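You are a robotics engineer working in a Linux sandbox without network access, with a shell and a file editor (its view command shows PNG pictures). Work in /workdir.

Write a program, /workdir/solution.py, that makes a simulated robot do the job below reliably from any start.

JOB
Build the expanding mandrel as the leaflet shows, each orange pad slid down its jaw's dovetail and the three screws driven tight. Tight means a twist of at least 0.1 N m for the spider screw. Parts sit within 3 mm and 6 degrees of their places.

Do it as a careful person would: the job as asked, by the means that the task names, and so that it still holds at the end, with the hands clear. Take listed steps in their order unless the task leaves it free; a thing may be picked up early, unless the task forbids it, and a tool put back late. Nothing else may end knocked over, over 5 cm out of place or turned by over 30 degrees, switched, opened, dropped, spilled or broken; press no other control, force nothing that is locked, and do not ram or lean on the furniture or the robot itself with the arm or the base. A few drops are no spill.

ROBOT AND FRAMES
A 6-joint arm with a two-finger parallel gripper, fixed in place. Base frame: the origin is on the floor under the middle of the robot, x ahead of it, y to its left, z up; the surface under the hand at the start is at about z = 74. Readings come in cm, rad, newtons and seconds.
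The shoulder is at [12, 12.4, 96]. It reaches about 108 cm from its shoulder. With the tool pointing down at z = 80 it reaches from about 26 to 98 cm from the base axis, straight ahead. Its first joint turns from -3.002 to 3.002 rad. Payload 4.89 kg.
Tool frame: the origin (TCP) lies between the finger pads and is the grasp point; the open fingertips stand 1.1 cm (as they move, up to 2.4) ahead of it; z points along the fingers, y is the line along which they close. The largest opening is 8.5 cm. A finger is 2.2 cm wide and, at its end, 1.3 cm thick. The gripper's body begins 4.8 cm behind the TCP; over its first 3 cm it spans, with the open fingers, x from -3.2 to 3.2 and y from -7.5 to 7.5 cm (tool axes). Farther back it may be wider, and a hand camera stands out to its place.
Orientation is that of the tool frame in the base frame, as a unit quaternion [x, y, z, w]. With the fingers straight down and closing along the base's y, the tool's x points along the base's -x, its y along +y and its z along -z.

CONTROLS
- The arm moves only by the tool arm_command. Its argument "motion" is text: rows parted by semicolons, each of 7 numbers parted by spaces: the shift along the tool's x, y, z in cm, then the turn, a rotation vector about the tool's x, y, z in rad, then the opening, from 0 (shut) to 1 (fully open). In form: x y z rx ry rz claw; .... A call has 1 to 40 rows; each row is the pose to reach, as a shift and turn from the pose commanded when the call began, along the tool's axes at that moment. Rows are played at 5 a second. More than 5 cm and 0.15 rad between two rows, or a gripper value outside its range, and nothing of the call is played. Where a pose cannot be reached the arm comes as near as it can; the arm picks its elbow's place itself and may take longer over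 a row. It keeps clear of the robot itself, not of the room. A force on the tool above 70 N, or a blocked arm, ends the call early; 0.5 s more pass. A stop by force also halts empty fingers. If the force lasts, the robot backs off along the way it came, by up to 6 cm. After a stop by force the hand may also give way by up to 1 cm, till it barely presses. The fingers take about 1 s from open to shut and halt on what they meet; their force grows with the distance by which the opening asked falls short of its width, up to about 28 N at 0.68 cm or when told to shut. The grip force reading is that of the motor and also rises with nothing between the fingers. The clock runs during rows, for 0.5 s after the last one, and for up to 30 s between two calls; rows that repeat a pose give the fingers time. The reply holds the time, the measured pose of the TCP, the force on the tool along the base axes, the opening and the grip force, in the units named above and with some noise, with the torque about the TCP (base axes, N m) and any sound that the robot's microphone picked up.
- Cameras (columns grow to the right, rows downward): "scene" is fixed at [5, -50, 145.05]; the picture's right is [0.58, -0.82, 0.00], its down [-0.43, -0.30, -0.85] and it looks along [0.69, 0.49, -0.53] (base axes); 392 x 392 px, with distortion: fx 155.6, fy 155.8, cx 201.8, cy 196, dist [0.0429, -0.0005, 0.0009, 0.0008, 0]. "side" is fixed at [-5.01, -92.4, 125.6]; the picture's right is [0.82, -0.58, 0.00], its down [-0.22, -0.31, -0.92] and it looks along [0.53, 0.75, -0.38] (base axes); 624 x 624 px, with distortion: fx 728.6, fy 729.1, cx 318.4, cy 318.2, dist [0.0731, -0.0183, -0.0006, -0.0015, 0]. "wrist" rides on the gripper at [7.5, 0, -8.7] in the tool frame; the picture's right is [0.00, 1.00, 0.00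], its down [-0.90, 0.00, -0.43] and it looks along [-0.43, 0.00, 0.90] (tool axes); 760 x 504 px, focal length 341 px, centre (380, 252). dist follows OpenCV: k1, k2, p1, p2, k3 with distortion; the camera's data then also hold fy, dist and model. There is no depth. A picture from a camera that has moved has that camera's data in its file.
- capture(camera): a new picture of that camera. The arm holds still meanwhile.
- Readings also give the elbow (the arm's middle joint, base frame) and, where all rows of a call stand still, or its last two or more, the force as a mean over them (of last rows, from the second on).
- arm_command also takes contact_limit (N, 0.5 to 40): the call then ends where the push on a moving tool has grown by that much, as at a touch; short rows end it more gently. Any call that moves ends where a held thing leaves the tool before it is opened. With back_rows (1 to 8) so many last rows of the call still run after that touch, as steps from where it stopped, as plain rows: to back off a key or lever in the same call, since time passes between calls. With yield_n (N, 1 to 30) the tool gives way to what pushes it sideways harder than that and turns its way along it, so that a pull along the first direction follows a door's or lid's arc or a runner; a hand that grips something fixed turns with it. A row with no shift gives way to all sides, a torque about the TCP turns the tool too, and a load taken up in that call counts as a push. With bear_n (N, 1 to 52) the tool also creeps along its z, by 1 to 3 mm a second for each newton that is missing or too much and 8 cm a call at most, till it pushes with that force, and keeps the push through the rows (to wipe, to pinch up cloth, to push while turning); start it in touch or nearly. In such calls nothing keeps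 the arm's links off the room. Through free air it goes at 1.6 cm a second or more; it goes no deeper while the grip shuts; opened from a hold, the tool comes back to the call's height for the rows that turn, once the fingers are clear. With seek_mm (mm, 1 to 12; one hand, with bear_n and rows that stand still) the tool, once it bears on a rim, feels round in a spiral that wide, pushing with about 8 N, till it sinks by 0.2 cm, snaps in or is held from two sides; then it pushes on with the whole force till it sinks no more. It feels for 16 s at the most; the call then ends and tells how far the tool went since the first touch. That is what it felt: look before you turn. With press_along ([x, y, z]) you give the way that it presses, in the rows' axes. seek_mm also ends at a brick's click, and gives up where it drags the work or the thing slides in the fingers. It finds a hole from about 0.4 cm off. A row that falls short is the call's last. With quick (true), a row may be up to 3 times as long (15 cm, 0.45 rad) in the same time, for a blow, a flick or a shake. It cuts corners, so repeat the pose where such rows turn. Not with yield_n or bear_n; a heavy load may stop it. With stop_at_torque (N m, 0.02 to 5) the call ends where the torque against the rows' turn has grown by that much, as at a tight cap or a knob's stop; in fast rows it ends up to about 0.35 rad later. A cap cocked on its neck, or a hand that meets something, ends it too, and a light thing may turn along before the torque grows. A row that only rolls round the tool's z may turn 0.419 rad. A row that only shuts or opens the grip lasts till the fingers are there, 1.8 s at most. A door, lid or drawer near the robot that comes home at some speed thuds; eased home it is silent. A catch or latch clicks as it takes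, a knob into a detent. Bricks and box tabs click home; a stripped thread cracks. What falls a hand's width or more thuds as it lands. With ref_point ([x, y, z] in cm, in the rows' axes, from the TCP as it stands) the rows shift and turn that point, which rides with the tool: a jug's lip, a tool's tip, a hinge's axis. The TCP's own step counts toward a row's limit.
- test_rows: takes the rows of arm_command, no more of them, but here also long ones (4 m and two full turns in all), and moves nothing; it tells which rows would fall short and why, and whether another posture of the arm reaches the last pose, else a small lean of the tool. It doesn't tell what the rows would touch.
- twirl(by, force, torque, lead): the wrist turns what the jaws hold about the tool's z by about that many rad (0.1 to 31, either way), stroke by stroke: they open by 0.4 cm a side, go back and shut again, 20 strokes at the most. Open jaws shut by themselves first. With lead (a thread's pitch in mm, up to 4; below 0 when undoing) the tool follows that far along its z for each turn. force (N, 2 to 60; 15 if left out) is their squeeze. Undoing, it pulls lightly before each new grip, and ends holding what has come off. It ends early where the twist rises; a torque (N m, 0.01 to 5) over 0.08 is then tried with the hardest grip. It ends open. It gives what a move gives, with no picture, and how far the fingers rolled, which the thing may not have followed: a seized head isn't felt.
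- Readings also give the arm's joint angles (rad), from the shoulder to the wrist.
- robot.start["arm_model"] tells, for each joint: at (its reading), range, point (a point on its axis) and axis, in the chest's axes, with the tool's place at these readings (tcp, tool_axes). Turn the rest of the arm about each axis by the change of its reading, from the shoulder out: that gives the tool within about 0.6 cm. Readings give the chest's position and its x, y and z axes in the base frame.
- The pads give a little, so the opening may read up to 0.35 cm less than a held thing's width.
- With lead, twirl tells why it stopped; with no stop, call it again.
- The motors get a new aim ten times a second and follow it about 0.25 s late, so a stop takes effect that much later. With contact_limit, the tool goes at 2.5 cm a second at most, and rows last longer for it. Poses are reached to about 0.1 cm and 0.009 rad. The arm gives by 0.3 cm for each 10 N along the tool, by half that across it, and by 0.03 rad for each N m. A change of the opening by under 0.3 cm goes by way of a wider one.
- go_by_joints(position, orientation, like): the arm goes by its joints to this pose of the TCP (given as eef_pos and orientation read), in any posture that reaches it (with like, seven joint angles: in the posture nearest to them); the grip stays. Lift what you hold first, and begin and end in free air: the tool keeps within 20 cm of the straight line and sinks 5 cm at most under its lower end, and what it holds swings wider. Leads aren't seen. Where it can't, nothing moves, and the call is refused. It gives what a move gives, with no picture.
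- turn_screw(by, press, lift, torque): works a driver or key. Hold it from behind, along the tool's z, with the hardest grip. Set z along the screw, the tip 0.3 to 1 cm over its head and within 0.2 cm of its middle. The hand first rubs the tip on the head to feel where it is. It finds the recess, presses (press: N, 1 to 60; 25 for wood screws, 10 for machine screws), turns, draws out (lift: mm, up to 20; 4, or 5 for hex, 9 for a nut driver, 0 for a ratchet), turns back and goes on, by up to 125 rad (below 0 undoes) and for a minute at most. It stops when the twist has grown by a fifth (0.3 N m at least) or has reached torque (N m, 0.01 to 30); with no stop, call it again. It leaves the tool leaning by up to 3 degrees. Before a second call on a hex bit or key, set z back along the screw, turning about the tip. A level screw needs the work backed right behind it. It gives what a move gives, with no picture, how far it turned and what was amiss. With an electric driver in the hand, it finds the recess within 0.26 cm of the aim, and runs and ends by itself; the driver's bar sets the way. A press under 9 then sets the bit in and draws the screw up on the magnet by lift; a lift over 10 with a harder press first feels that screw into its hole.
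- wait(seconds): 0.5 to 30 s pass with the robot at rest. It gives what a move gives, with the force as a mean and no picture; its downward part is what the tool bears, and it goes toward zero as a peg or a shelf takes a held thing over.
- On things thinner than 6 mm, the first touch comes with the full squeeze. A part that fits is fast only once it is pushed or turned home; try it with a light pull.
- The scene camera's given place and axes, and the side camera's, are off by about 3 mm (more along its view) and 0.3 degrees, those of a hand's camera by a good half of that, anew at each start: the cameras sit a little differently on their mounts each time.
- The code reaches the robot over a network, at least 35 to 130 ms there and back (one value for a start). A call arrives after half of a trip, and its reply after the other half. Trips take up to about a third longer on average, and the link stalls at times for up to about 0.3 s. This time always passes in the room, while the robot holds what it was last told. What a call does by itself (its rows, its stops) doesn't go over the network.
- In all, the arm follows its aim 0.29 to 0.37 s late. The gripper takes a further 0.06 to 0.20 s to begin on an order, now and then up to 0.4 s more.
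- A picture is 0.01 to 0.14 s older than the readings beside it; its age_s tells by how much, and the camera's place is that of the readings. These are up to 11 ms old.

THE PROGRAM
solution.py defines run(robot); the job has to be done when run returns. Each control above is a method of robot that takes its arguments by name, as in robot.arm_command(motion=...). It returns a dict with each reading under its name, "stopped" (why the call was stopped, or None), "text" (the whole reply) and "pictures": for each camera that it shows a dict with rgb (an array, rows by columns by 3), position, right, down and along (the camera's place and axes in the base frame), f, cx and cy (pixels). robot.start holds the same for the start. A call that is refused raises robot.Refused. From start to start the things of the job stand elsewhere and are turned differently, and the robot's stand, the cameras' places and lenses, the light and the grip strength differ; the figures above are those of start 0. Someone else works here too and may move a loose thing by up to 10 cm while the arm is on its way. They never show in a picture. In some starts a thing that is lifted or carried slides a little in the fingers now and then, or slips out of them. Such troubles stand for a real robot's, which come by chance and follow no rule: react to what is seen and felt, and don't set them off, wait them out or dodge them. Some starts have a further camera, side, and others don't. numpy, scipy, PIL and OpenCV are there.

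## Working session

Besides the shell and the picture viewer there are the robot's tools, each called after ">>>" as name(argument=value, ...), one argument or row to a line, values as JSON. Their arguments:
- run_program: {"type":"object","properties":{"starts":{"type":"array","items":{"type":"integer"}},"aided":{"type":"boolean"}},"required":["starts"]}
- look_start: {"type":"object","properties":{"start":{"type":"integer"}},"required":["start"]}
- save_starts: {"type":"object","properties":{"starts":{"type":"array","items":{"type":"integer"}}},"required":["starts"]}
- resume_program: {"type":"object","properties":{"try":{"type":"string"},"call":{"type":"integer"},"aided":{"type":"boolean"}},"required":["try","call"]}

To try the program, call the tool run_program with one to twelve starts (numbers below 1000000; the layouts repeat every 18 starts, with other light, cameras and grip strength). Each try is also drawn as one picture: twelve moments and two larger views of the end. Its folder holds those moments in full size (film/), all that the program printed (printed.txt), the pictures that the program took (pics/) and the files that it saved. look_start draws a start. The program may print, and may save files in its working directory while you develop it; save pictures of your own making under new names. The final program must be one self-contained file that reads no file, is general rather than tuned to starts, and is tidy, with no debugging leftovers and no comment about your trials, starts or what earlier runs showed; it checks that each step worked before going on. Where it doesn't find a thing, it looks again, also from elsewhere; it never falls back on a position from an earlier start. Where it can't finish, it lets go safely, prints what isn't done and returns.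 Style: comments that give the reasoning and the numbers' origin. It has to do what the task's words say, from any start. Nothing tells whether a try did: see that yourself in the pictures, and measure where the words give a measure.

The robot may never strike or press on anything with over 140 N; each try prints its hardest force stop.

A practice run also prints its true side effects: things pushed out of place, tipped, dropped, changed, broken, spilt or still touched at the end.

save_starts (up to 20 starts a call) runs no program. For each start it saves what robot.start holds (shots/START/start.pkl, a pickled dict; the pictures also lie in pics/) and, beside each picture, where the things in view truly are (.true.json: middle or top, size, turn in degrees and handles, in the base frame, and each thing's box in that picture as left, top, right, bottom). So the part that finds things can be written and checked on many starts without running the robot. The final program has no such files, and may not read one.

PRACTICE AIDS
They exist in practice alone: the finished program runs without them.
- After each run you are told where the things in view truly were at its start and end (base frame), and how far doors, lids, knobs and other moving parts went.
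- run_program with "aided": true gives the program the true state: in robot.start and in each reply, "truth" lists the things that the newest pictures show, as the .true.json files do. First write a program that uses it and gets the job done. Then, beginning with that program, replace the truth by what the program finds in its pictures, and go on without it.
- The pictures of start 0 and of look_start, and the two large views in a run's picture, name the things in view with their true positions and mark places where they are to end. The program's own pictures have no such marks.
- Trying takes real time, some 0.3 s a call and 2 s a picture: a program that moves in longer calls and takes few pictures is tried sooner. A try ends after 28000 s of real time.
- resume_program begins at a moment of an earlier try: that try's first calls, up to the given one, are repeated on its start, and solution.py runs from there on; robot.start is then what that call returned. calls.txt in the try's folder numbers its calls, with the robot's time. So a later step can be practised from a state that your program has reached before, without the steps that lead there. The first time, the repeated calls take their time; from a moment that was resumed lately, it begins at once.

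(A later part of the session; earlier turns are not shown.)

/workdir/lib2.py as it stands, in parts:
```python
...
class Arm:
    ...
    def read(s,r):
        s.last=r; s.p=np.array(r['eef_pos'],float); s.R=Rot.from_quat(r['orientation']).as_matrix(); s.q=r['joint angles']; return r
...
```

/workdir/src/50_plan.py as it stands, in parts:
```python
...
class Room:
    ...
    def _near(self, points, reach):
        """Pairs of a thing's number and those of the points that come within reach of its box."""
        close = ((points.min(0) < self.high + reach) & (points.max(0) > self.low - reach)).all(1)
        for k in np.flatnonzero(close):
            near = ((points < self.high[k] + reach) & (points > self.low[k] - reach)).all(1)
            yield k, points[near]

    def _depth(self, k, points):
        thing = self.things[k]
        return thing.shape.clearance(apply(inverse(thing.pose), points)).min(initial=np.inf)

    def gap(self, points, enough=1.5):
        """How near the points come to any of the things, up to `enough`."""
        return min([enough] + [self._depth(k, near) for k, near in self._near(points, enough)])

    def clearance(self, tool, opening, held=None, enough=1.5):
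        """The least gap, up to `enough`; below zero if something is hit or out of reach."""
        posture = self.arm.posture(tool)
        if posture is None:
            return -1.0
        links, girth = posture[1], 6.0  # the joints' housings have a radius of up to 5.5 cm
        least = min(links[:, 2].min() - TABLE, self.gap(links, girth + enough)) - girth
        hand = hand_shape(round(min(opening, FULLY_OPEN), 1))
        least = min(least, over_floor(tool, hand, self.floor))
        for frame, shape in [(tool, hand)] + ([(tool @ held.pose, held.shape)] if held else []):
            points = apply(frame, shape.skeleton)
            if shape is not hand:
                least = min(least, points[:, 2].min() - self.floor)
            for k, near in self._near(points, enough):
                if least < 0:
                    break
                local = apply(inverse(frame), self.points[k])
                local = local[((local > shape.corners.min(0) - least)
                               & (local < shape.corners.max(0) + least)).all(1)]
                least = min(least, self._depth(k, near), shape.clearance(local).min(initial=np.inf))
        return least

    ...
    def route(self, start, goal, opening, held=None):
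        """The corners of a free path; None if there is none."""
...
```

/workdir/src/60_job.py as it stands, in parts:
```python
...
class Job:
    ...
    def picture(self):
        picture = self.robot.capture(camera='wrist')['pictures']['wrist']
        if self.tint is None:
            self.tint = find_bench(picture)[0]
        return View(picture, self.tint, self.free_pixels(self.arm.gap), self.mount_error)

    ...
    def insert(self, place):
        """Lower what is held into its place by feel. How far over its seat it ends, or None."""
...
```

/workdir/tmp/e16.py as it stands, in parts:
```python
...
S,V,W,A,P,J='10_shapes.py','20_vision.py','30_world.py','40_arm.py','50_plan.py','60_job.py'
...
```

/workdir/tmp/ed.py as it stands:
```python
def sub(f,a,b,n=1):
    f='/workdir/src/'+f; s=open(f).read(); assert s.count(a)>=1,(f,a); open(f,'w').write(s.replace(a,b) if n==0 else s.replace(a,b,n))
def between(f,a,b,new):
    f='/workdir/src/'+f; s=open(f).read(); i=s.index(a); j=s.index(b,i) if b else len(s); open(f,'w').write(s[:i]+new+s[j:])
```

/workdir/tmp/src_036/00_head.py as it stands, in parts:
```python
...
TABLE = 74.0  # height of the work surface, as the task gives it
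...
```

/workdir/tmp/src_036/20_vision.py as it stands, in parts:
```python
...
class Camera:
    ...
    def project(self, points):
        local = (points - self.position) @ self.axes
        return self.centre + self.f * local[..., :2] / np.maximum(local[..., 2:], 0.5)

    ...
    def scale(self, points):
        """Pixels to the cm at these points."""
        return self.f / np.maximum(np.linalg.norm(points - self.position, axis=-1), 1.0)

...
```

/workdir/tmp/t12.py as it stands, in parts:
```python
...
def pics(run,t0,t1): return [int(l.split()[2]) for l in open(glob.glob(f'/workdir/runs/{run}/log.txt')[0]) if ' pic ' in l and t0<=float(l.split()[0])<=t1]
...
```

```bash
cd /workdir; for r in 037_start240 037_start241; do echo == $r; grep -v "fit \|see \|^ *[0-9]* *pic \|row's line\|The call ended at\|  stop" runs/$r/log.txt | cut -c1-170 | sed -n 2,200p | awk 'NR>3' | head -95; done
```

```text
== 037_start240
  118  > try_part spider
  135   < examine <spider [51.2 51.  74. ] y90.1 r0 s12> = True
  135   plan <spider [51.2 51.  74. ] y90.1 r0 s12> Plan(spider cost0.0 open4.8 pitch0.0) 0.6s
  140    < is_in_place <spider [51.2 51.  74. ] y90.1 r0 s12> = True
  148   < take Plan(spider cost0.0 open4.8 pitch0.0) = True
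  181   < insert [70.48 23.74 82.48] = -0.01
  183   INJECT turned 4.0
  190     > align_spider <spider [70.52 23.85 82.48] y-10.9 r0 s0> [70.52 23.85 82.48] .
  190      plan <spider [70.52 23.85 82.48] y-10.9 r0 s0> Plan(spider cost0.0 open4.8 pitch0.0) 0.6s
  205      < take Plan(spider cost0.0 open4.8 pitch0.0) = True
  211     < align_spider = None
  233    < confirm <spider [70.61 23.73 82.48] y-16.7 r0 s0> = True
  233   < accept <spider [70.61 23.73 82.48] y-16.7 r0 s0> True = True
  233  < try_part = None
  233  > try_part screw
  236   < examine <screw [89.76 30.21 74.  ] y-5.7 r0 s14> = True
  236   plan <screw [89.76 30.21 74.  ] y-5.7 r0 s14> Plan(screw cost1.2 open2.4 pitch0.3) 3.4s
  245    < is_in_place <screw [89.76 30.21 74.  ] y-5.7 r0 s14> = True
  258   < take Plan(screw cost1.2 open2.4 pitch0.3) = True
  271  > recover
  273  < recover = None
  273  > try_part screw
  273   > clear_base screw
  273    > find_on_base screw
  318    < find_on_base = <screw [76.75 14.88 74.  ] y-2.7 r0 s0>
  318    > rake <screw [76.75 14.88 74.  ] y-2.7 r0 s0>
  318     plan <driver [95.95 19.51 74.5 ] y44.8 r0 s0> Plan(driver cost0.7 open5.5 pitch0.3) 0.4s
  359     < take Plan(driver cost0.7 open5.5 pitch0.3) = True
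  380     rake slide True [75.44 14.34 75.66] [0.9, 0.3, -3.3]
  385     rake slide False [75.54 15.02 73.99] [0.0, 0.1, -3.8]
  392     rake slide True [78.54 13.34 74.11] [-0.1, -0.3, -3.2]
  396     rake slide True [78.46 10.88 80.55] [-0.1, -0.5, -3.0]
  422     < insert [95.95 19.51 74.5 ] = -0.01
  429     > check_block
  431     < check_block = None
  431    < rake = None
  431   < clear_base = None
  431  < try_part = None
  431  > try_part screw
  431   > clear_base screw
  431    > find_on_base screw
  474    < find_on_base = <screw [76.67 14.87 74.04] y-32.3 r0 s0>
  474    plan <screw [76.67 14.87 74.04] y-32.3 r0 s0> Plan(screw cost0.6 open2.4 pitch0.0) 5.4s
  508    < take Plan(screw cost0.6 open2.4 pitch0.0) = True
  508    > set_down [69.  9. 74.]
  525    < set_down = <screw [69.  9. 74.] y-30.0 r0 s0>
  525   < clear_base = None
  525  < try_part = None
  525  > try_part screw
  525    route [69.25  8.61 81.64] [69.37  8.39 86.71] None 0.3s
  525    route [69.25  8.61 81.64] [69.03  8.29 86.71] None 0.3s
  525    route [69.25  8.61 81.64] [69.62  8.66 86.71] None 0.3s
  525    route [69.25  8.61 81.64] [68.68  8.37 86.71] None 0.3s
  525    route [69.25  8.61 81.64] [69.7   9.01 86.71] None 0.3s
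  525    route [69.25  8.61 81.64] [68.42  8.62 86.71] None 0.3s
  525    route [69.25  8.61 81.64] [69.6   9.35 86.71] None 0.2s
  525    route [69.25  8.61 81.64] [69.34  9.6  86.71] None 0.2s
  525    route [69.25  8.61 81.64] [67.31 11.66 86.27] None 0.2s
  525    route [69.25  8.61 81.64] [68.4   9.31 86.71] None 0.2s
  525    route [69.25  8.61 81.64] [68.99  9.68 86.71] None 0.2s
  525    route [69.25  8.61 81.64] [68.88 12.15 86.27] None 0.2s
  525    route [69.25  8.61 81.64] [66.2  10.46 86.27] None 0.2s
  525    route [69.25  8.61 81.64] [68.29 10.1  92.68] None 0.2s
  525    route [69.25  8.61 81.64] [68.64  9.57 86.71] None 0.2s
  525    route [69.25  8.61 81.64] [70.48 11.79 86.27] None 0.2s
  525    route [69.25  8.61 81.64] [65.84  8.85 86.27] None 0.2s
  525    route [69.25  8.61 81.64] [68.94 10.31 92.68] None 0.2s
  525    route [69.25  8.61 81.64] [67.83  9.59 92.68] None 0.2s
  525    route [69.25  8.61 81.64] [71.69 10.68 86.27] None 0.2s
  525    route [69.25  8.61 81.64] [66.33  7.29 86.27] None 0.2s
  525    route [69.25  8.61 81.64] [69.61 10.16 92.68] None 0.2s
  525    route [69.25  8.61 81.64] [67.68  8.91 92.68] None 0.2s
  525    route [69.25  8.61 81.64] [67.53  6.17 86.27] None 0.3s
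  525    route [69.25  8.61 81.64] [70.12  9.7  92.68] None 0.2s
  525    route [69.25  8.61 81.64] [67.9   8.26 92.68] None 0.2s
  525    route [69.25  8.61 81.64] [71.82  7.51 86.27] None 0.2s
  525    route [69.25  8.61 81.64] [69.14  5.81 86.27] None 0.2s
  525    route [69.25  8.61 81.64] [68.4   7.8  92.68] None 0.2s
  525    route [69.25  8.61 81.64] [65.2  14.99 91.19] None 0.2s
  525    route [69.25  8.61 81.64] [70.7   6.3  86.27] None 0.2s
  525    route [69.25  8.61 81.64] [70.19  8.38 92.68] None 0.2s
  525    route [69.25  8.61 81.64] [69.08  7.66 92.68] None 0.3s
  525    route [69.25  8.61 81.64] [62.36  8.72 84.54] None 0.3s
  525    route [69.25  8.61 81.64] [68.71 16.09 91.19] None 0.2s
  525    route [69.25  8.61 81.64] [62.7  12.28 91.19] None 0.2s
  525    route [69.25  8.61 81.64] [69.73  7.87 92.68] None 0.2s
  525    route [69.25  8.61 81.64] [63.38  5.43 84.54] None 0.3s
  525    route [69.25  8.61 81.64] [72.31 15.29 91.19] None 0.3s
  525    route [69.25  8.61 81.64] [61.9   8.69 91.19] None 0.3s
  525    route [69.25  8.61 81.64] [65.91  3.09 84.54] None 0.2s
  525    route [69.25  8.61 81.64] [75.02 12.79 91.19] None 0.2s
  525    route [69.25  8.61 81.64] [63.    5.17 91.19] None 0.2s
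  525    route [69.25  8.61 81.64] [ 66.84  12.37 100.64] None 0.2s
  525    route [69.25  8.61 81.64] [74.9   5.89 84.54] None 0.2s
  525    route [69.25  8.61 81.64] [69.27  2.33 84.54] None 0.2s
== 037_start241
  114  > try_part spider
  122   < examine <spider [45.67 56.17 74.  ] y52.3 r0 s11> = True
  122   plan <spider [45.67 56.17 74.  ] y52.3 r0 s11> Plan(spider cost0.0 open4.8 pitch0.0) 0.5s
  127    < is_in_place <spider [45.67 56.17 74.  ] y52.3 r0 s11> = True
  135   < take Plan(spider cost0.0 open4.8 pitch0.0) = True
  152   < insert [70.41 18.62 82.48] = 0.03
  154   INJECT turned 4.0
  158     route [70.4  18.63 87.93] [70.   18.94 98.52] None 0.4s
  158     route [70.4  18.63 87.93] [69.87 18.67 98.52] None 0.4s
  158     route [70.4  18.63 87.93] [67.92 23.73 97.4 ] None 0.3s
  158     route [70.4  18.63 87.93] [65.29 16.05 97.4 ] None 0.3s
  158     route [70.4  18.63 87.93] [70.81 19.02 98.52] None 0.3s
  158     route [70.4  18.63 87.93] [70.98 18.77 98.52] None 0.3s
  158     route [70.4  18.63 87.93] [70.24 19.11 98.52] None 0.4s
  158     route [70.4  18.63 87.93] [64.72 18.97 97.4 ] None 0.3s
  158     route [70.4  18.63 87.93] [70.34 18.   98.52] None 0.3s
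  158     route [70.4  18.63 87.93] [65.68 21.78 97.4 ] None 0.4s
  158     route [70.4  18.63 87.93] [70.07 18.13 98.52] None 0.3s
  158     route [70.4  18.63 87.93] [70.84 24.3  97.4 ] None 0.3s
  158     route [70.4  18.63 87.93] [70.64 18.03 98.52] None 0.4s
  158     route [70.4  18.63 87.93] [67.24 13.81 97.4 ] None 0.4s
  158     route [70.4  18.63 87.93] [70.54 19.14 98.52] None 0.3s
  158     route [70.4  18.63 87.93] [69.9  18.37 98.52] None 0.3s
  158     route [70.4  18.63 87.93] [70.05 12.85 97.4 ] None 0.3s
  158     route [70.4  18.63 87.93] [61.95 24.23 94.58] None 0.3s
  158     route [70.4  18.63 87.93] [61.29 14.05 94.58] None 0.4s
  158     route [70.4  18.63 87.93] [75.6  21.09 97.4 ] None 0.4s
  158     route [70.4  18.63 87.93] [65.91 27.72 94.58] None 0.3s
  158     route [70.4  18.63 87.93] [71.09 28.76 94.58] None 0.3s
  158     route [70.4  18.63 87.93] [73.64 23.33 97.4 ] None 0.3s
  158     route [70.4  18.63 87.93] [ 67.98  20.27 105.7 ] None 0.4s
  158     route [70.4  18.63 87.93] [ 69.15  21.27 105.7 ] None 0.4s
  158     route [70.4  18.63 87.93] [60.26 19.23 94.58] None 0.4s
  158     route [70.4  18.63 87.93] [75.2  15.37 97.4 ] None 0.4s
  158     route [70.4  18.63 87.93] [ 67.46  18.81 105.7 ] None 0.4s
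  158     route [70.4  18.63 87.93] [72.96 13.42 97.4 ] None 0.4s
  158     route [70.4  18.63 87.93] [70.89 18.21 98.52] None 0.4s
  158     route [70.4  18.63 87.93] [69.79  8.39 94.58] None 0.3s
  158     route [70.4  18.63 87.93] [ 67.74  17.28 105.7 ] None 0.4s
  158     route [70.4  18.63 87.93] [64.78 10.08 94.58] None 0.4s
  158     route [70.4  18.63 87.93] [ 68.75  16.11 105.7 ] None 0.4s
  158     route [70.4  18.63 87.93] [ 70.67  21.55 105.7 ] None 0.3s
  158     route [70.4  18.63 87.93] [ 72.13  21.04 105.7 ] None 0.3s
  158     route [70.4  18.63 87.93] [74.97  9.43 94.58] None 0.3s
  158     route [70.4  18.63 87.93] [ 61.73  24.37 103.32] None 0.3s
  158     route [70.4  18.63 87.93] [ 73.14  19.86 105.7 ] None 0.3s
  158     route [70.4  18.63 87.93] [ 65.79  27.95 103.32] None 0.3s
  158     route [70.4  18.63 87.93] [ 70.21  15.59 105.7 ] None 0.3s
  158     route [70.4  18.63 87.93] [78.93 12.91 94.58] None 0.4s
  158     route [70.4  18.63 87.93] [ 61.06  13.93 103.32] None 0.3s
  158     route [70.4  18.63 87.93] [ 59.99  19.24 103.32] None 0.3s
  158     route [70.4  18.63 87.93] [56.54 27.78 98.52] None 0.3s
  158     route [70.4  18.63 87.93] [ 71.11  29.02 103.32] None 0.3s
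  158     route [70.4  18.63 87.93] [ 71.73  15.87 105.7 ] None 0.3s
  158     route [70.4  18.63 87.93] [63.01 33.5  98.52] None 0.4s
  158     route [70.4  18.63 87.93] [71.47 35.22 98.52] None 0.4s
  158     route [70.4  18.63 87.93] [55.51 11.14 98.52] None 0.3s
  158     route [70.4  18.63 87.93] [ 64.64   9.86 103.32] None 0.3s
  158     route [70.4  18.63 87.93] [ 72.91  16.88 105.7 ] None 0.4s
  158     route [70.4  18.63 87.93] [53.79 19.6  98.52] None 0.4s
  158     route [70.4  18.63 87.93] [69.41  1.93 98.52] None 0.4s
  158     route [70.4  18.63 87.93] [ 65.28  22.03 115.27] None 0.4s
  158     route [70.4  18.63 87.93] [ 76.24  27.29 103.32] None 0.3s
  158     route [70.4  18.63 87.93] [ 69.77   8.13 103.32] None 0.3s
  158     route [70.4  18.63 87.93] [61.23  4.67 98.52] None 0.4s
  158     route [70.4  18.63 87.93] [ 64.24  18.99 115.27] None 0.4s
  158     route [70.4  18.63 87.93] [ 67.7   24.15 115.27] None 0.4s
  158     route [70.4  18.63 87.93] [ 79.16  12.77 103.32] None 0.3s
  158     route [70.4  18.63 87.93] [ 75.09   9.19 103.32] None 0.3s
  158     route [70.4  18.63 87.93] [ 64.87  15.84 115.27] None 0.4s
  158     route [70.4  18.63 87.93] [77.88  3.64 98.52] None 0.3s
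  158     route [70.4  18.63 87.93] [ 70.86  24.77 115.27] None 0.3s
  158     route [70.4  18.63 87.93] [ 66.98  13.41 115.27] None 0.3s
  158     route [70.4  18.63 87.93] [ 73.9   23.73 115.27] None 0.4s
  158     route [70.4  18.63 87.93] [ 76.02  21.31 115.27] None 0.4s
  158     route [70.4  18.63 87.93] [ 70.02  12.38 115.27] None 0.4s
  158     route [70.4  18.63 87.93] [ 56.45  27.84 111.21] None 0.4s
  158     route [70.4  18.63 87.93] [ 73.18  13.   115.27] None 0.4s
  158     route [70.4  18.63 87.93] [ 62.96  33.59 111.21] None 0.4s
  158     route [70.4  18.63 87.93] [ 53.7   19.6  111.21] None 0.4s
  158     route [70.4  18.63 87.93] [ 55.42  11.09 111.21] None 0.3s
  158     route [70.4  18.63 87.93] [ 75.6   15.11 115.27] None 0.3s
  158     route [70.4  18.63 87.93] [ 71.47  35.32 111.21] None 0.3s
  158     route [70.4  18.63 87.93] [ 49.32  32.52 103.76] None 0.3s
  158     route [70.4  18.63 87.93] [ 59.13  41.21 103.76] None 0.3s
  158     route [70.4  18.63 87.93] [ 61.18   4.59 111.21] None 0.4s
  158     route [70.4  18.63 87.93] [ 47.8    7.26 103.76] None 0.4s
  158     route [70.4  18.63 87.93] [ 69.41   1.83 111.21] None 0.4s
  158     route [70.4  18.63 87.93] [ 68.92  -6.69 103.76] None 0.4s
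  158     route [70.4  18.63 87.93] [ 56.49  -2.54 103.76] None 0.4s
  158     route [70.4  18.63 87.93] [ 45.18  20.1  103.76] None 0.3s
  158     route [70.4  18.63 87.93] [ 77.92   3.56 111.21] None 0.4s
  158     route [70.4  18.63 87.93] [70.   18.94 98.52] None 0.3s
  158     route [70.4  18.63 87.93] [69.87 18.67 98.52] None 0.3s
  158     route [70.4  18.63 87.93] [67.92 23.73 97.4 ] None 0.3s
```

```bash
cd /workdir && for r in runs/037_*; do echo $r $(grep -c "route.*None" $r/log.txt); grep "route.*None" $r/log.txt | awk '{print $1}' | uniq -c | tr '\n' ';'; echo; done; for r in runs/035_*; do echo -n "$(grep -c "route.*None" $r/log.txt) "; done; echo; grep -v "route " runs/037_start241/log.txt | awk '$1>=150 && $1<=260' | cut -c1-200 | head -40; diff <(sed -n '/^class Room/,/^def plan_move/p' tmp/src_036/50_plan.py) <(sed -n '/^class Room/,/^def plan_move/p' src/50_plan.py); cat tmp/t12.py
```

```text
runs/037_start240 547
    547 525;
runs/037_start241 340
    340 158;
runs/037_start243 376
    376 312;
runs/037_start245 0

0 0 0 0 0 0 0 0 0 
  152    stop [70.34 18.68 85.58] goal [70.4  18.63 85.15] [0.1, -0.2, 0.5] gap 3.55 stopped in row 16: the 
  152   < insert [70.41 18.62 82.48] = 0.03
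  154   INJECT turned 4.0
  158    < confirm <spider [70.41 18.62 82.48] y-15.0 r0 s0> = False
  158   < accept <spider [70.41 18.62 82.48] y-15.0 r0 s0> True = False
  158  < try_part = None
  158  > try_part spider
  158   > clear_base spider
  158    > find_on_base spider
  191     pic 21 [ 66.18  20.92 109.05] [2.69 0.  ]
  194     pic 22 [ 71.3   20.01 100.08] [ 1.12 -0.  ]
  204     pic 23 [ 74.71  16.41 109.1 ] [-0.45  0.  ]
  208     pic 24 [69.76 17.03 99.97] [-2.03  0.  ]
  215     pic 25 [72.47 17.23 98.62] [-2.55  0.  ]
  219     pic 26 [72.62 17.98 98.68] [2.17 0.  ]
  223     pic 27 [73.38 17.74 98.58] [ 0.6 -0. ]
  223    < find_on_base = <spider [70.45 18.62 82.59] y-131.8 r0 s0>
  247      pic 28 [70.73 18.93 98.5 ] [ 0.59 -0.  ]
  247      fit confirm <spider [70.38 18.64 82.48] y-131.8 r0 s0> moved [-0.03  0.02  0.  ] 3.1deg sup 0.83
  247      > align_spider <spider [70.38 18.64 82.48] y-131.8 r0 s0> [70.38 18.64 82.48] .
  247       plan <spider [70.38 18.64 82.48] y-131.8 r0 s0> Plan(spider cost0.0 open4.8 pitch0.0) 0.2s
  256       < take Plan(spider cost0.0 open4.8 pitch0.0) = True
20a21,24
>     def gap(self, points, enough=1.5):
>         """How near the points come to any of the things, up to `enough`."""
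>         return min([enough] + [self._depth(k, near) for k, near in self._near(points, enough)])
> 
27,28c31
<         depths = [self._depth(k, near) for k, near in self._near(links, girth + enough)]
<         least = min(enough, min([links[:, 2].min() - TABLE] + depths) - girth)
---
>         least = min(links[:, 2].min() - TABLE, self.gap(links, girth + enough)) - girth
exec(open('t1.py').read())
import re
def pics(run,t0,t1): return [int(l.split()[2]) for l in open(glob.glob(f'/workdir/runs/{run}/log.txt')[0]) if ' pic ' in l and t0<=float(l.split()[0])<=t1]
class FakeRobot:
    start=pickle.load(open('/workdir/shots/0/start.pkl','rb'))
def J(v):
    j=Job(FakeRobot); j.world=Wd(v); j.arm.aim=j.arm.tool=v.d['tool']; j.arm.gap=j.arm.opening=v.d['gap']; j.driver_home='holder' in j.world.fixed and shifted(j.world.fixed['holder'].pose,.5*UP); return j
```

```bash
cd /workdir && grep -n "\.gap(" src/*.py | cut -c1-140; python3 - <<'E'
import sys; sys.path.insert(0,'tmp')
from ed import *
between('50_plan.py','    def gap(self, points','    def clearance(','')
sub('50_plan.py',"""        least = min(links[:, 2].min() - TABLE, self.gap(links, girth + enough)) - girth
""","""        depths = [self._depth(k, near) for k, near in self._near(links, girth + enough)]
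        least = min(enough, min([links[:, 2].min() - TABLE] + depths) - girth)
""")
E
for r in 037_start240 037_start241 037_start243 037_start245; do echo == $r; grep -v "route \| see \| pic \|  stop\|fit [a-bd-z]\|is_in_place\|try_part =\|recover\|clear_base\|check_block\|> find_on" runs/$r/log.txt | awk '$1>=150' | cut -c1-150 | sed 's/  */ /g' | head -70; done | cut -c1-130 | sed -n '38,200p'
```

```text
src/30_world.py:155:            return min(guess.gap(other) for other in others)
src/30_world.py:299:        rivals = [other for other in self.things() if thing.gap(other) < -0.4
src/50_plan.py:104:        least = min(links[:, 2].min() - TABLE, self.gap(links, girth + enough)) - girth
 525 < examine <screw [61.57 51.5 74. ] y1.0 r0 s0> = False
 525 > try_part screw
 525 settle False <screw [101.56 24.27 74. ] y-4.0 r0 s0> tilt 0 [101.56 24.27 74.9 ] 0s []
 525 < examine <screw [101.56 24.27 74. ] y-4.0 r0 s0> = False
 525 > try_part screw
 525 > search_bench . .
 566 < search_bench = None
 569 < examine <screw [69.28 9.06 74. ] y-7.6 r0 s12> = True
 569 plan <screw [69.28 9.06 74. ] y-7.6 r0 s12> Plan(screw cost0.0 open2.4 pitch0.0) 0.4s
 580 < take Plan(screw cost0.0 open2.4 pitch0.0) = True
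 602 < insert [65.53 18.79 82.3 ] = -0.08
 609 fit confirm <screw [65.52 18.77 82.3 ] y-15.9 r0 s0> moved [-0.01 -0.02 0. ] 15.9deg sup 0.78
 609 < confirm <screw [65.52 18.77 82.3 ] y-15.9 r0 s0> = True
 609 < accept <screw [65.52 18.77 82.3 ] y-15.9 r0 s0> True = True
 609 > try_part screw
 613 < examine <screw [61.43 51.52 74. ] y1.7 r0 s14> = True
 613 plan <screw [61.43 51.52 74. ] y1.7 r0 s14> Plan(screw cost0.0 open2.4 pitch0.0) 0.5s
 630 < take Plan(screw cost0.0 open2.4 pitch0.0) = True
 645 > try_part screw
 680 < find_on_base = <screw [71.85 15.81 76.88] y42.0 r1 s0>
 680 > rake <screw [71.85 15.81 76.88] y42.0 r1 s0>
 680 plan <driver [95.95 19.51 74.5 ] y44.8 r0 s0> Plan(driver cost0.7 open5.5 pitch-0.3) 0.1s
 713 < take Plan(driver cost0.7 open5.5 pitch-0.3) = True
 734 rake slide True [72.96 16.91 78.31] [-0.2, 0.2, -2.6]
 739 rake slide False [72.97 16.83 76.54] [0.3, 0.1, -2.6]
 747 rake slide True [71.86 12.96 76.69] [1.0, -0.1, -2.6]
 751 rake slide True [71.97 12.9 83.91] [1.0, -0.6, -3.0]
 767 rake slide True [73.66 16.57 78.4 ] [-0.8, 0.4, -2.8]
 773 rake slide False [73.68 16.56 76.52] [0.5, -0.5, -2.8]
 780 rake slide True [72.53 12.52 76.54] [0.2, -0.1, -2.7]
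 784 rake slide True [72.53 12.65 84.04] [-0.5, -0.3, -3.1]
 795 rake slide True [72.05 16.5 78.56] [0.3, -0.8, -3.6]
 800 rake slide False [72.08 16.62 76.52] [0.1, 0.2, -2.9]
 808 rake slide True [71.04 12.51 76.73] [0.1, -0.6, -3.5]
== 037_start241
 152 < insert [70.41 18.62 82.48] = 0.03
 154 INJECT turned 4.0
 158 < confirm <spider [70.41 18.62 82.48] y-15.0 r0 s0> = False
 158 < accept <spider [70.41 18.62 82.48] y-15.0 r0 s0> True = False
 158 > try_part spider
 223 < find_on_base = <spider [70.45 18.62 82.59] y-131.8 r0 s0>
 247 fit confirm <spider [70.38 18.64 82.48] y-131.8 r0 s0> moved [-0.03 0.02 0. ] 3.1deg sup 0.83
 247 > align_spider <spider [70.38 18.64 82.48] y-131.8 r0 s0> [70.38 18.64 82.48] .
 247 plan <spider [70.38 18.64 82.48] y-131.8 r0 s0> Plan(spider cost0.0 open4.8 pitch0.0) 0.2s
 256 < take Plan(spider cost0.0 open4.8 pitch0.0) = True
 262 < align_spider = None
 271 fit confirm <spider [70.49 18.65 82.48] y-135.1 r0 s0> moved [0.07 0.03 0. ] 0.2deg sup 0.91
 294 < confirm <spider [70.49 18.65 82.48] y-135.1 r0 s0> = True
 294 < accept <spider [70.49 18.65 82.48] y-135.1 r0 s0> True = True
 294 > try_part screw
 302 < examine <screw [72.36 7.45 74. ] y22.5 r0 s10> = True
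 302 plan <screw [72.36 7.45 74. ] y22.5 r0 s10> Plan(screw cost0.6 open2.4 pitch0.0) 2.0s
 316 < take Plan(screw cost0.6 open2.4 pitch0.0) = True
 328 > try_part screw
 377 < find_on_base = <screw [76.7 9.72 73.94] y-175.2 r0 s0>
 377 > rake <screw [76.7 9.72 73.94] y-175.2 r0 s0>
 377 plan <driver [95.88 14.41 74.5 ] y45.0 r0 s0> Plan(driver cost0.6 open5.5 pitch0.3) 0.2s
 377 < rake = None
 377 > try_part screw
 433 < find_on_base = <screw [76.61 9.7 73.91] y-164.0 r0 s0>
 433 plan <screw [76.61 9.7 73.91] y-164.0 r0 s0> Plan(screw cost0.6 open2.4 pitch0.0) 5.4s
 460 < take Plan(screw cost0.6 open2.4 pitch0.0) = True
 460 > set_down [84. 15. 74.]
 477 < set_down = <screw [84. 15. 74.] y-150.0 r0 s0>
 477 > try_part screw
 479 < examine <screw [83.85 14.83 74. ] y-8.1 r0 s15> = True
 479 plan <screw [83.85 14.83 74. ] y-8.1 r0 s15> Plan(screw cost0.0 open2.4 pitch0.0) 0.4s
 489 < take Plan(screw cost0.0 open2.4 pitch0.0) = True
 501 < insert [77.17 16.81 82.3 ] = 0.04
 508 fit confirm <screw [77.22 16.89 82.3 ] y20.7 r0 s0> moved [0.04 0.08 0. ] 20.7deg sup 0.70
 508 < confirm <screw [77.22 16.89 82.3 ] y20.7 r0 s0> = True
 508 < accept <screw [77.22 16.89 82.3 ] y20.7 r0 s0> True = True
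 508 > try_part screw
 510 < examine <screw [58.39 29.85 74. ] y18.3 r0 s12> = True
 510 plan <screw [58.39 29.85 74. ] y18.3 r0 s12> Plan(screw cost0.0 open2.4 pitch0.0) 0.4s
 524 < take Plan(screw cost0.0 open2.4 pitch0.0) = True
 539 > try_part screw
 575 < find_on_base = <screw [72.33 10.98 76.62] y-164.7 r0 s0>
 575 > rake <screw [72.33 10.98 76.62] y-164.7 r0 s0>
 575 plan <driver [95.88 14.41 74.5 ] y45.0 r0 s0> Plan(driver cost0.6 open5.5 pitch0.3) 0.1s
 605 < take Plan(driver cost0.6 open5.5 pitch0.3) = True
 629 rake slide True [72.76 11.76 78.44] [-0.3, -0.1, -2.6]
 634 rake slide False [72.65 11.74 76.51] [0.9, 0.0, -2.9]
 642 rake slide True [71.61 7.59 76.55] [-0.2, -0.5, -3.0]
 646 rake slide True [71.54 7.64 83.84] [0.8, 0.7, -3.5]
 662 rake slide True [73.46 11.45 78.34] [-0.6, 0.1, -3.8]
 667 rake slide False [73.47 11.45 76.52] [0.0, -0.3, -2.7]
 675 rake slide True [72.39 7.32 76.64] [0.1, 0.2, -3.0]
 679 rake slide True [72.25 7.22 83.81] [-0.4, 0.4, -2.8]
 690 rake slide True [72.13 11.92 78.28] [-0.3, -0.3, -4.0]
 695 rake slide False [72.16 11.9 76.52] [0.9, 0.1, -2.5]
 703 rake slide True [70.97 7.77 76.7 ] [0.5, -0.7, -3.4]
 707 rake slide True [71.06 7.67 83.86] [0.0, -0.4, -2.4]
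 734 < insert [95.88 14.41 74.5 ] = 0.03
 742 < rake = None
 742 > try_part screw
 762 < find_on_base = None
 762 > try_part screw
 788 settle True <screw [75.69 27.39 74.27] y96.1 r1 s16> tilt 80 [76.21 28.1 74.43] 9s [([76.2, 28.2, 74.4], 78, -74.0)]
 788 < examine <screw [75.69 27.39 74.27] y96.1 r1 s16> = True
 788 plan <screw [75.69 27.39 74.27] y96.1 r1 s16> Plan(screw cost0.7 open2.4 pitch0.0) 0.9s
 814 < take Plan(screw cost0.7 open2.4 pitch0.0) = True
 837 < insert [68.6 25.38 82.3 ] = 0.00
 845 fit confirm <screw [68.6 25.36 82.3 ] y-75.8 r0 s0> moved [ 0.01 -0.02 0. ] 0.8deg sup 0.84
 845 < confirm <screw [68.6 25.36 82.3 ] y-75.8 r0 s0> = True
== 037_start243
 185 < find_on_base = <spider [65.42 23.76 82.61] y-126.9 r0 s0>
 211 fit confirm <spider [65.42 23.76 82.48] y-132.3 r0 s0> moved [0.04 0.06 0. ] 2.7deg sup 0.45
 221 fit confirm <spider [65.41 23.7 82.48] y-131.3 r0 s0> moved [ 0.04 -0.01 0. ] 3.7deg sup 0.44
 225 fit confirm <spider [65.39 23.76 82.48] y-131.7 r0 s0> moved [0.01 0.06 0. ] 3.3deg sup 0.50
 230 fit confirm <spider [65.42 23.75 82.48] y-132.3 r0 s0> moved [0.04 0.05 0. ] 2.7deg sup 0.46
 230 < confirm <spider [65.37 23.71 82.48] y-135.0 r0 s0> = False
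 230 < accept <spider [65.37 23.71 82.48] y-135.0 r0 s0> True = False
 230 plan <spider [65.42 23.76 82.61] y-126.9 r0 s0> Plan(spider cost0.0 open4.8 pitch0.0) 0.5s
 240 < take Plan(spider cost0.0 open4.8 pitch0.0) = True
 240 > set_down [50. 48. 74.]
 258 < set_down = <spider [50. 48. 74.] y-60.0 r0 s0>
 258 > try_part spider
 270 settle True <spider [50.04 48.03 74. ] y65.9 r0 s14> tilt 0 [50.76 49.63 74.9 ] 8s [([50.8, 49.6, 74.9], 0, 156.0)]
 270 < examine <spider [50.04 48.03 74. ] y65.9 r0 s14> = True
 270 plan <spider [50.04 48.03 74. ] y65.9 r0 s14> Plan(spider cost0.0 open4.8 pitch0.0) 0.4s
 290 < take Plan(spider cost0.0 open4.8 pitch0.0) = True
 307 < insert [65.37 23.71 82.48] = 0.01
 312 < confirm <spider [65.37 23.71 82.48] y105.0 r0 s0> = False
 312 < accept <spider [65.37 23.71 82.48] y105.0 r0 s0> True = False
 312 > try_part spider
 382 < find_on_base = <spider [65.31 23.66 82.61] y-15.0 r0 s0>
 407 fit confirm <spider [65.3 23.64 82.48] y-15.0 r0 s0> moved [-0.08 -0.07 0. ] 0.0deg sup 0.91
 433 < confirm <spider [65.3 23.64 82.48] y-15.0 r0 s0> = True
 433 < accept <spider [65.3 23.64 82.48] y-15.0 r0 s0> True = True
 433 > try_part screw
 435 < examine <screw [57.34 14.74 74. ] y-6.8 r0 s14> = True
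 435 plan <screw [57.34 14.74 74. ] y-6.8 r0 s14> Plan(screw cost0.0 open2.4 pitch0.0) 0.5s
 450 < take Plan(screw cost0.0 open2.4 pitch0.0) = True
 470 > try_part screw
 513 < find_on_base = <screw [67.41 15.71 76.58] y149.6 r0 s0>
 513 > rake <screw [67.41 15.71 76.58] y149.6 r0 s0>
 513 plan <driver [90.83 19.45 74.5 ] y45.1 r0 s0> Plan(driver cost0.3 open5.5 pitch0.1) 0.2s
 540 < take Plan(driver cost0.3 open5.5 pitch0.1) = True
 560 rake slide True [66.57 16.42 78.43] [-0.3, -0.1, -2.7]
 564 rake slide False [66.62 16.53 76.89] [0.8, -0.1, -2.8]
 572 rake slide True [69.62 13.42 77.06] [-1.0, 0.3, -3.7]
 576 rake slide True [69.6 13.4 83.94] [-0.4, 0.1, -3.6]
 585 rake slide True [67.14 16.98 78.34] [-1.3, 0.2, -2.5]
 589 rake slide False [67.16 16.94 76.9 ] [-0.4, -0.3, -3.1]
 597 rake slide True [70.17 13.93 76.99] [0.0, 0.0, -3.1]
 601 rake slide True [70.11 13.94 83.97] [1.0, 0.5, -3.3]
 618 rake slide True [66.29 16.13 78.46] [0.4, -0.6, -3.2]
 622 rake slide False [66.31 16.08 76.91] [0.4, 0.4, -3.1]
 630 rake slide True [69.28 13.14 77.06] [0.5, -0.6, -2.4]
 634 rake slide True [69.28 13.05 83.98] [0.4, 0.6, -3.2]
 665 < insert [90.83 19.45 74.5 ] = 0.40
 672 < rake = None
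 672 > try_part screw
 719 < find_on_base = <screw [72.62 15.16 74.69] y-54.8 r1 s0>
 719 plan <screw [72.62 15.16 74.69] y-54.8 r1 s0> None 7.8s
 719 plan <screw [72.62 15.16 74.69] y-54.8 r1 s0> None 7.2s
 719 > rake <screw [72.62 15.16 74.69] y-54.8 r1 s0>
 719 plan <driver [90.83 19.45 74.5 ] y45.1 r0 s0> Plan(driver cost0.2 open5.5 pitch0.1) 0.1s
 719 < rake = None
 719 > try_part screw
 794 < find_on_base = <screw [72.62 15.15 74.85] y3.8 r1 s0>
 794 plan <screw [72.62 15.15 74.85] y3.8 r1 s0> None 9.7s
```

```bash
cd /workdir && grep INJECT runs/037_*/log.txt | cut -c1-120; grep -v "route \| see \| pic \|  stop\|fit [a-bd-z]\|is_in_place\|try_part\|recover\|clear_base\|check_block\|> find_on" runs/037_start245/log.txt | awk '$1>=150' | sed 's/  */ /g' | cut -c1-120 | head -60; cat tmp/v1.py; cd tmp; python3 -c "
exec(open('t12.py').read())
print(pics('037_start243',672,720), pics('037_start241',742,790))"
```

```text
runs/037_start240/log.txt:  183   INJECT turned 4.0
runs/037_start240/log.txt:  270    stop [76.67 14.87 79.53] INJECTED left the tool 3 0.0
runs/037_start240/log.txt:  642    stop [72.59 15.87 80.8 ] INJECTED left the tool 0 0.0
runs/037_start241/log.txt:  154   INJECT turned 4.0
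runs/037_start241/log.txt:  324    stop [76.7   9.03 79.51] INJECTED left the tool 3 0.0
runs/037_start241/log.txt:  536    stop [72.62 10.66 80.84] INJECTED left the tool 0 0.0
runs/037_start243/log.txt:  118   INJECT turned 4.0
runs/037_start243/log.txt:  467    stop [67.48 15.71 80.8 ] INJECTED left the tool 0 0.0
runs/037_start245/log.txt:  149   INJECT turned 2.5
runs/037_start245/log.txt:  214    stop [71.67 24.13 79.51] INJECTED left the tool 3 0.0
runs/037_start245/log.txt:  547    stop [67.59 25.65 80.79] INJECTED left the tool 0 0.0
 156 fit confirm <spider [65.46 33.56 82.48] y-12.6 r0 s0> moved [-0.01 -0.04 0. ] 2.5deg sup 0.83
 156 > align_spider <spider [65.46 33.56 82.48] y-12.6 r0 s0> [65.46 33.56 82.48] .
 156 plan <spider [65.46 33.56 82.48] y-12.6 r0 s0> Plan(spider cost0.0 open4.8 pitch0.0) 0.5s
 163 < take Plan(spider cost0.0 open4.8 pitch0.0) = True
 169 < align_spider = None
 174 fit confirm <spider [65.5 33.61 82.48] y-15.0 r0 s0> moved [0.03 0.01 0. ] 0.0deg sup 0.81
 190 < confirm <spider [65.5 33.61 82.48] y-15.0 r0 s0> = True
 190 < accept <spider [65.5 33.61 82.48] y-15.0 r0 s0> True = True
 194 < examine <screw [66.95 22.26 74. ] y-19.4 r0 s11> = True
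 194 plan <screw [66.95 22.26 74. ] y-19.4 r0 s11> Plan(screw cost0.6 open2.4 pitch0.0) 1.6s
 205 < take Plan(screw cost0.6 open2.4 pitch0.0) = True
 263 < find_on_base = <screw [71.55 24.7 74.11] y-5.5 r1 s0>
 263 > rake <screw [71.55 24.7 74.11] y-5.5 r1 s0>
 263 plan <driver [90.93 29.38 74.5 ] y45.1 r0 s0> Plan(driver cost0.4 open5.5 pitch0.2) 0.3s
 263 < rake = None
 330 < find_on_base = <screw [71.91 25.97 74.14] y-36.1 r1 s0>
 330 plan <screw [71.91 25.97 74.14] y-36.1 r1 s0> None 5.0s
 330 plan <screw [71.91 25.97 74.14] y-36.1 r1 s0> None 5.0s
 330 > rake <screw [71.91 25.97 74.14] y-36.1 r1 s0>
 330 plan <driver [90.93 29.38 74.5 ] y45.1 r0 s0> Plan(driver cost0.4 open5.5 pitch0.2) 0.1s
 330 < rake = None
 398 < find_on_base = <screw [71.7 24.75 73.99] y170.7 r0 s0>
 398 plan <screw [71.7 24.75 73.99] y170.7 r0 s0> None 17.9s
 398 > rake <screw [71.7 24.75 73.99] y170.7 r0 s0>
 398 plan <driver [90.93 29.38 74.5 ] y45.1 r0 s0> Plan(driver cost0.4 open5.5 pitch0.2) 0.2s
 398 < rake = None
 461 < find_on_base = <screw [71.89 24.72 73.94] y29.0 r0 s0>
 461 plan <screw [71.89 24.72 73.94] y29.0 r0 s0> None 9.9s
 461 > rake <screw [71.89 24.72 73.94] y29.0 r0 s0>
 461 plan <driver [90.93 29.38 74.5 ] y45.1 r0 s0> Plan(driver cost0.4 open5.5 pitch0.2) 0.1s
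 461 < rake = None
 490 < examine <screw [49.66 30.04 74. ] y3.8 r0 s14> = True
 490 plan <screw [49.66 30.04 74. ] y3.8 r0 s14> Plan(screw cost0.0 open2.4 pitch0.0) 0.4s
 500 < take Plan(screw cost0.0 open2.4 pitch0.0) = True
 517 < insert [60.52 28.65 82.3 ] = 0.11
 523 fit confirm <screw [60.52 28.62 82.3 ] y-3.4 r0 s0> moved [ 0. -0.03 0. ] 3.4deg sup 0.82
 523 < confirm <screw [60.52 28.62 82.3 ] y-3.4 r0 s0> = True
 523 < accept <screw [60.52 28.62 82.3 ] y-3.4 r0 s0> True = True
 526 < examine <screw [69.53 12.81 74. ] y-0.9 r0 s15> = True
 526 plan <screw [69.53 12.81 74. ] y-0.9 r0 s15> Plan(screw cost0.0 open2.4 pitch0.0) 0.4s
 536 < take Plan(screw cost0.0 open2.4 pitch0.0) = True
 582 < find_on_base = <screw [67.7 25.42 76.65] y172.3 r0 s0>
 582 > rake <screw [67.7 25.42 76.65] y172.3 r0 s0>
 582 plan <driver [90.93 29.38 74.5 ] y45.1 r0 s0> Plan(driver cost0.5 open5.5 pitch0.2) 0.1s
 608 < take Plan(driver cost0.5 open5.5 pitch0.2) = True
 632 rake slide True [67.63 26.6 78.5 ] [-0.4, 0.5, -3.5]
 638 rake slide False [67.69 26.6 76.52] [-0.8, 0.7, -2.3]
 645 rake slide True [67.68 22.51 76.65] [-1.1, -0.4, -2.9]
 649 rake slide True [67.76 22.55 84.02] [0.6, 0.2, -4.2]
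 665 rake slide True [68.41 26.56 78.5 ] [-0.1, -0.5, -2.2]
 670 rake slide False [68.39 26.59 76.5 ] [-0.8, 0.0, -2.7]
 678 rake slide True [68.37 22.53 76.67] [-0.3, -0.1, -3.0]
 682 rake slide True [68.33 22.52 83.95] [0.0, 0.1, -3.5]
 693 rake slide True [66.98 26.53 78.45] [0.0, -0.7, -3.6]
 699 rake slide False [66.98 26.56 76.52] [0.3, -0.3, -2.0]
 706 rake slide True [66.97 22.47 76.67] [0.0, -0.5, -2.7]
 710 rake slide True [67. 22.49 83.99] [-0.2, 0.3, -3.7]
 740 < insert [90.93 29.38 74.5 ] = 0.05
 747 < rake = None
 786 < find_on_base = <screw [72.11 24.93 73.86] y32.6 r0 s0>
exec(open('t12.py').read())
run=sys.argv[1]; ims=[cv2.resize(P(run,int(n)).picture['rgb'],None,fx=.66,fy=.66,interpolation=cv2.INTER_AREA) for n in sys.argv[2:]]
while len(ims)%3: ims.append(ims[0]*0)
cv2.imwrite('a.png',np.vstack([np.hstack(ims[i:i+3]) for i in range(0,len(ims),3)])[...,::-1])
[59, 60, 61, 62, 63, 64, 65, 66, 67, 68] [71, 72, 73, 74, 75, 76, 77, 78, 79, 80]
```

```bash
cd /workdir/tmp && cat > t80.py <<'E'
exec(open('t12.py').read())
rows=[]
for run,t0,t1,c in (('037_start243',700,720,(72.62,15.16,74.7)),('037_start245',240,264,(71.7,24.7,74.5)),('037_start245',765,787,(72,24.9,74.5))):
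    row=[]
    for n in pics(run,t0-10,t1)[-4:]:
        v=P(run,n); p=v.project(np.array(c)); h=int(4*v.scale(np.array(c)))
        row.append(cv2.resize(cv2.getRectSubPix(v.picture['rgb'],(2*h,2*h),tuple(map(float,p))),(280,280),interpolation=cv2.INTER_CUBIC))
    rows.append(np.hstack(row))
cv2.imwrite('a.png',np.vstack(rows)[...,::-1])
E
python3 t80.py && echo ok
```

```text
ok
```

View /workdir/tmp/a.png

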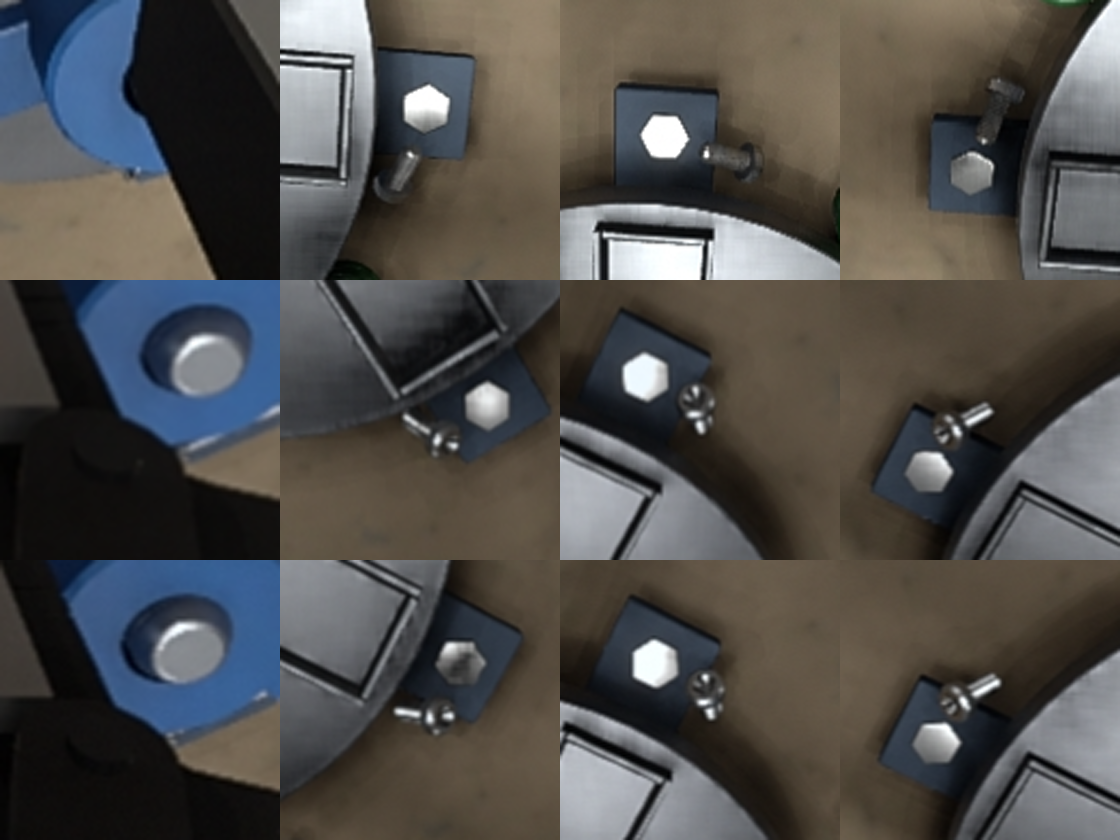

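```bash
cd /workdir && ./build.sh dev; grep -n "LUG\b" src/10_shapes.py | head -3; sed -n '/^class Shape/,/^def _jaw/p' src/10_shapes.py | head -75; cat tmp/c4.py | head -20; grep -n "screw" runs/037_start243/log.txt | grep "find_on_base =" | tail -3
```

```text
2426 solution.py
124:LUG = 0.8  # height of the lugs by which the base and the driver's block are bolted down
155:               box(-1.4, 1.4, -12.5, 12.5, 0, LUG), box(-0.6, 0.6, -11.9, 11.9, 0, 1.05)]
158:                    vague=[box(-1.4, 1.4, -7.75, 7.75, 0, LUG)], colour='wood', spin=np.pi),
class Shape:
    """A union of convex solids, each given by its corners, with its origin under its middle.

    marks:  closed lines on its faces that show in a picture, such as the rims of holes.
    vague:  solids that take up room but whose edges and colour are no good for measuring.
    colour: its colour class (see View); if `shiny`, only faces that look up show it.
    spin:   the turn about its z after which it looks the same, 0 for a round thing.
    downs:  for each way in which it can lie, the rough direction that then points down.
    """

    def __init__(self, solids, marks=(), vague=(), colour='grey', shiny=False,
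                 spin=2 * np.pi, downs=(-UP,)):
        self.colour, self.shiny, self.spin = colour, shiny, spin
        self.solids = list(solids) + list(vague)
        self.corners = np.vstack(self.solids)
        self.middle = (self.corners.min(0) + self.corners.max(0)) / 2
        self.radius = np.linalg.norm(self.corners - self.middle, axis=1).max()
        spacing = np.clip(self.radius / 12, 0.1, 0.4)
        planes, faces, edges, skeleton = [], [], [], [self.corners]
        for index, corners in enumerate(self.solids):
            hull = ConvexHull(corners)
            skeleton += [samples[:, :3] for samples in self._edge_samples(hull, 0.7)]
            first = np.unique(hull.equations.round(4) + 0.0, axis=0, return_index=True)[1]
            planes.append(hull.equations[first])
            faces.append(self._face_numbers(index, planes[-1]))
            if index < len(solids):
                edges += self._edge_samples(hull, spacing)
        self.planes, self.skeleton = np.vstack(planes), np.vstack(skeleton)
        self.faces = np.unique(np.concatenate(faces), return_inverse=True)[1]
        self.starts = np.cumsum([0] + [len(p) for p in planes])
        self.first_vague = self.starts[len(solids)]
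        plain = sum(len(e) for e in edges)
        edges += [line_samples(a, b, spacing) for m in marks for a, b in zip(m, np.roll(m, 1, 0))]
        self.edges = np.vstack(edges)
        self.is_mark = np.arange(len(self.edges)) >= plain
        self.rests = [self._rest(unit(np.array(down, float))) for down in downs]

    @staticmethod
    def _face_numbers(index, planes):
        """One number for planes that coincide, and one for all facets of a rounded wall."""
        alike = (planes[:, :3] @ planes[:, :3].T > np.cos(0.35)).sum(1) > 1
        return [-1 - index if rounded else abs(hash(tuple(plane.round(3))))
                for plane, rounded in zip(planes, alike)]

    @staticmethod
    def _edge_samples(hull, spacing):
        samples = []
        for i, neighbours in enumerate(hull.neighbors):
            for k, j in enumerate(neighbours):
                if i < j and hull.equations[i, :3] @ hull.equations[j, :3] < 1 - 1e-6:
                    a, b = hull.points[np.delete(hull.simplices[i], k)]
                    samples.append(line_samples(a, b, spacing))
        return samples

    def _rest(self, down):
        """The pose in which it lies on z = 0 with the nearest flat of its hull down."""
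        flats = ConvexHull(self.corners).equations
        flat = flats[np.argmax(flats[:, :3] @ down)]
        axis = np.cross(flat[:3], -UP)
        axis = unit(axis) if np.linalg.norm(axis) > 1e-6 else EY
        axes = turn(axis * np.arccos(np.clip(-flat[2], -1, 1)))
        middle = axes @ self.middle if flat[2] > -0.99 else np.zeros(3)
        return pose((-middle[0], -middle[1], -flat[3]), axes)

    def cast(self, origin, rays):
        """For rays from one point: how many ray lengths to the surface, and which plane it is."""
        rate = (self.planes[:, :3] @ rays.T).astype(np.float32)
        rate[abs(rate) < 1e-9] = 1e-9
        reach = -np.float32(self.planes[:, :3] @ origin + self.planes[:, 3])[:, None] / rate
        entry, leave = np.where(rate < 0, reach, -np.inf), np.where(rate > 0, reach, np.inf)
        depth, plane = np.full(len(rays), np.inf), np.full(len(rays), -1)
        for a, b in zip(self.starts, self.starts[1:]):
            near = entry[a:b].max(0)
            hit = (near < leave[a:b].min(0)) & (near < depth) & (near > 0)
            depth[hit], plane[hit] = near[hit], a + entry[a:b, hit].argmax(0)
exec(open('t12.py').read())
import json
from c1 import caps
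def CV(run,k,gap=8.5,err=np.zeros(6),tint=None):
    calls,T,F=caps(run); p=json.load(open(F[k])); p['rgb']=np.ascontiguousarray(cv2.imread(F[k][:-4]+'png')[...,::-1])
    v=mkview(p,err,gap,tint); v.tool=camera_pose(p)@inverse(MOUNT); return v
def rebuild(run,X,yaw,k0,upto='spider'):
    """Job with base at X, calibrated on pictures k0..k0+3, parts fitted"""
    j=Job(FakeRobot); w=j.world; tint=find_bench(CV(run,0).picture)[0]
    V=[CV(run,k,8.5,tint=tint) for k in range(k0+4)]
    for v in V[:k0]: w.map_bench(v)
    w.add_holder(V[:k0])
    base=w.fixed['base']=Thing('base',level(*X,TABLE,np.radians(yaw))); w.turn_base(V[k0:])
    err=calibrate(V[k0:]+V[:k0],base,[w.fixed['driver']],np.zeros(6)); w.add_leaflet(V[:k0])
    for kind,n in PARTS.items():
        for _ in range(n): w.fitted.append(Thing(kind,seat(kind,j.places(kind)[0])))
        if kind==upto: break
    return j,err,tint
565:  719    < find_on_base = <screw [72.62 15.16 74.69] y-54.8 r1 s0>
585:  794    < find_on_base = <screw [72.62 15.15 74.85] y3.8 r1 s0>
605:  869    < find_on_base = <screw [72.47 15.16 75.24] y-10.9 r1 s0>
```

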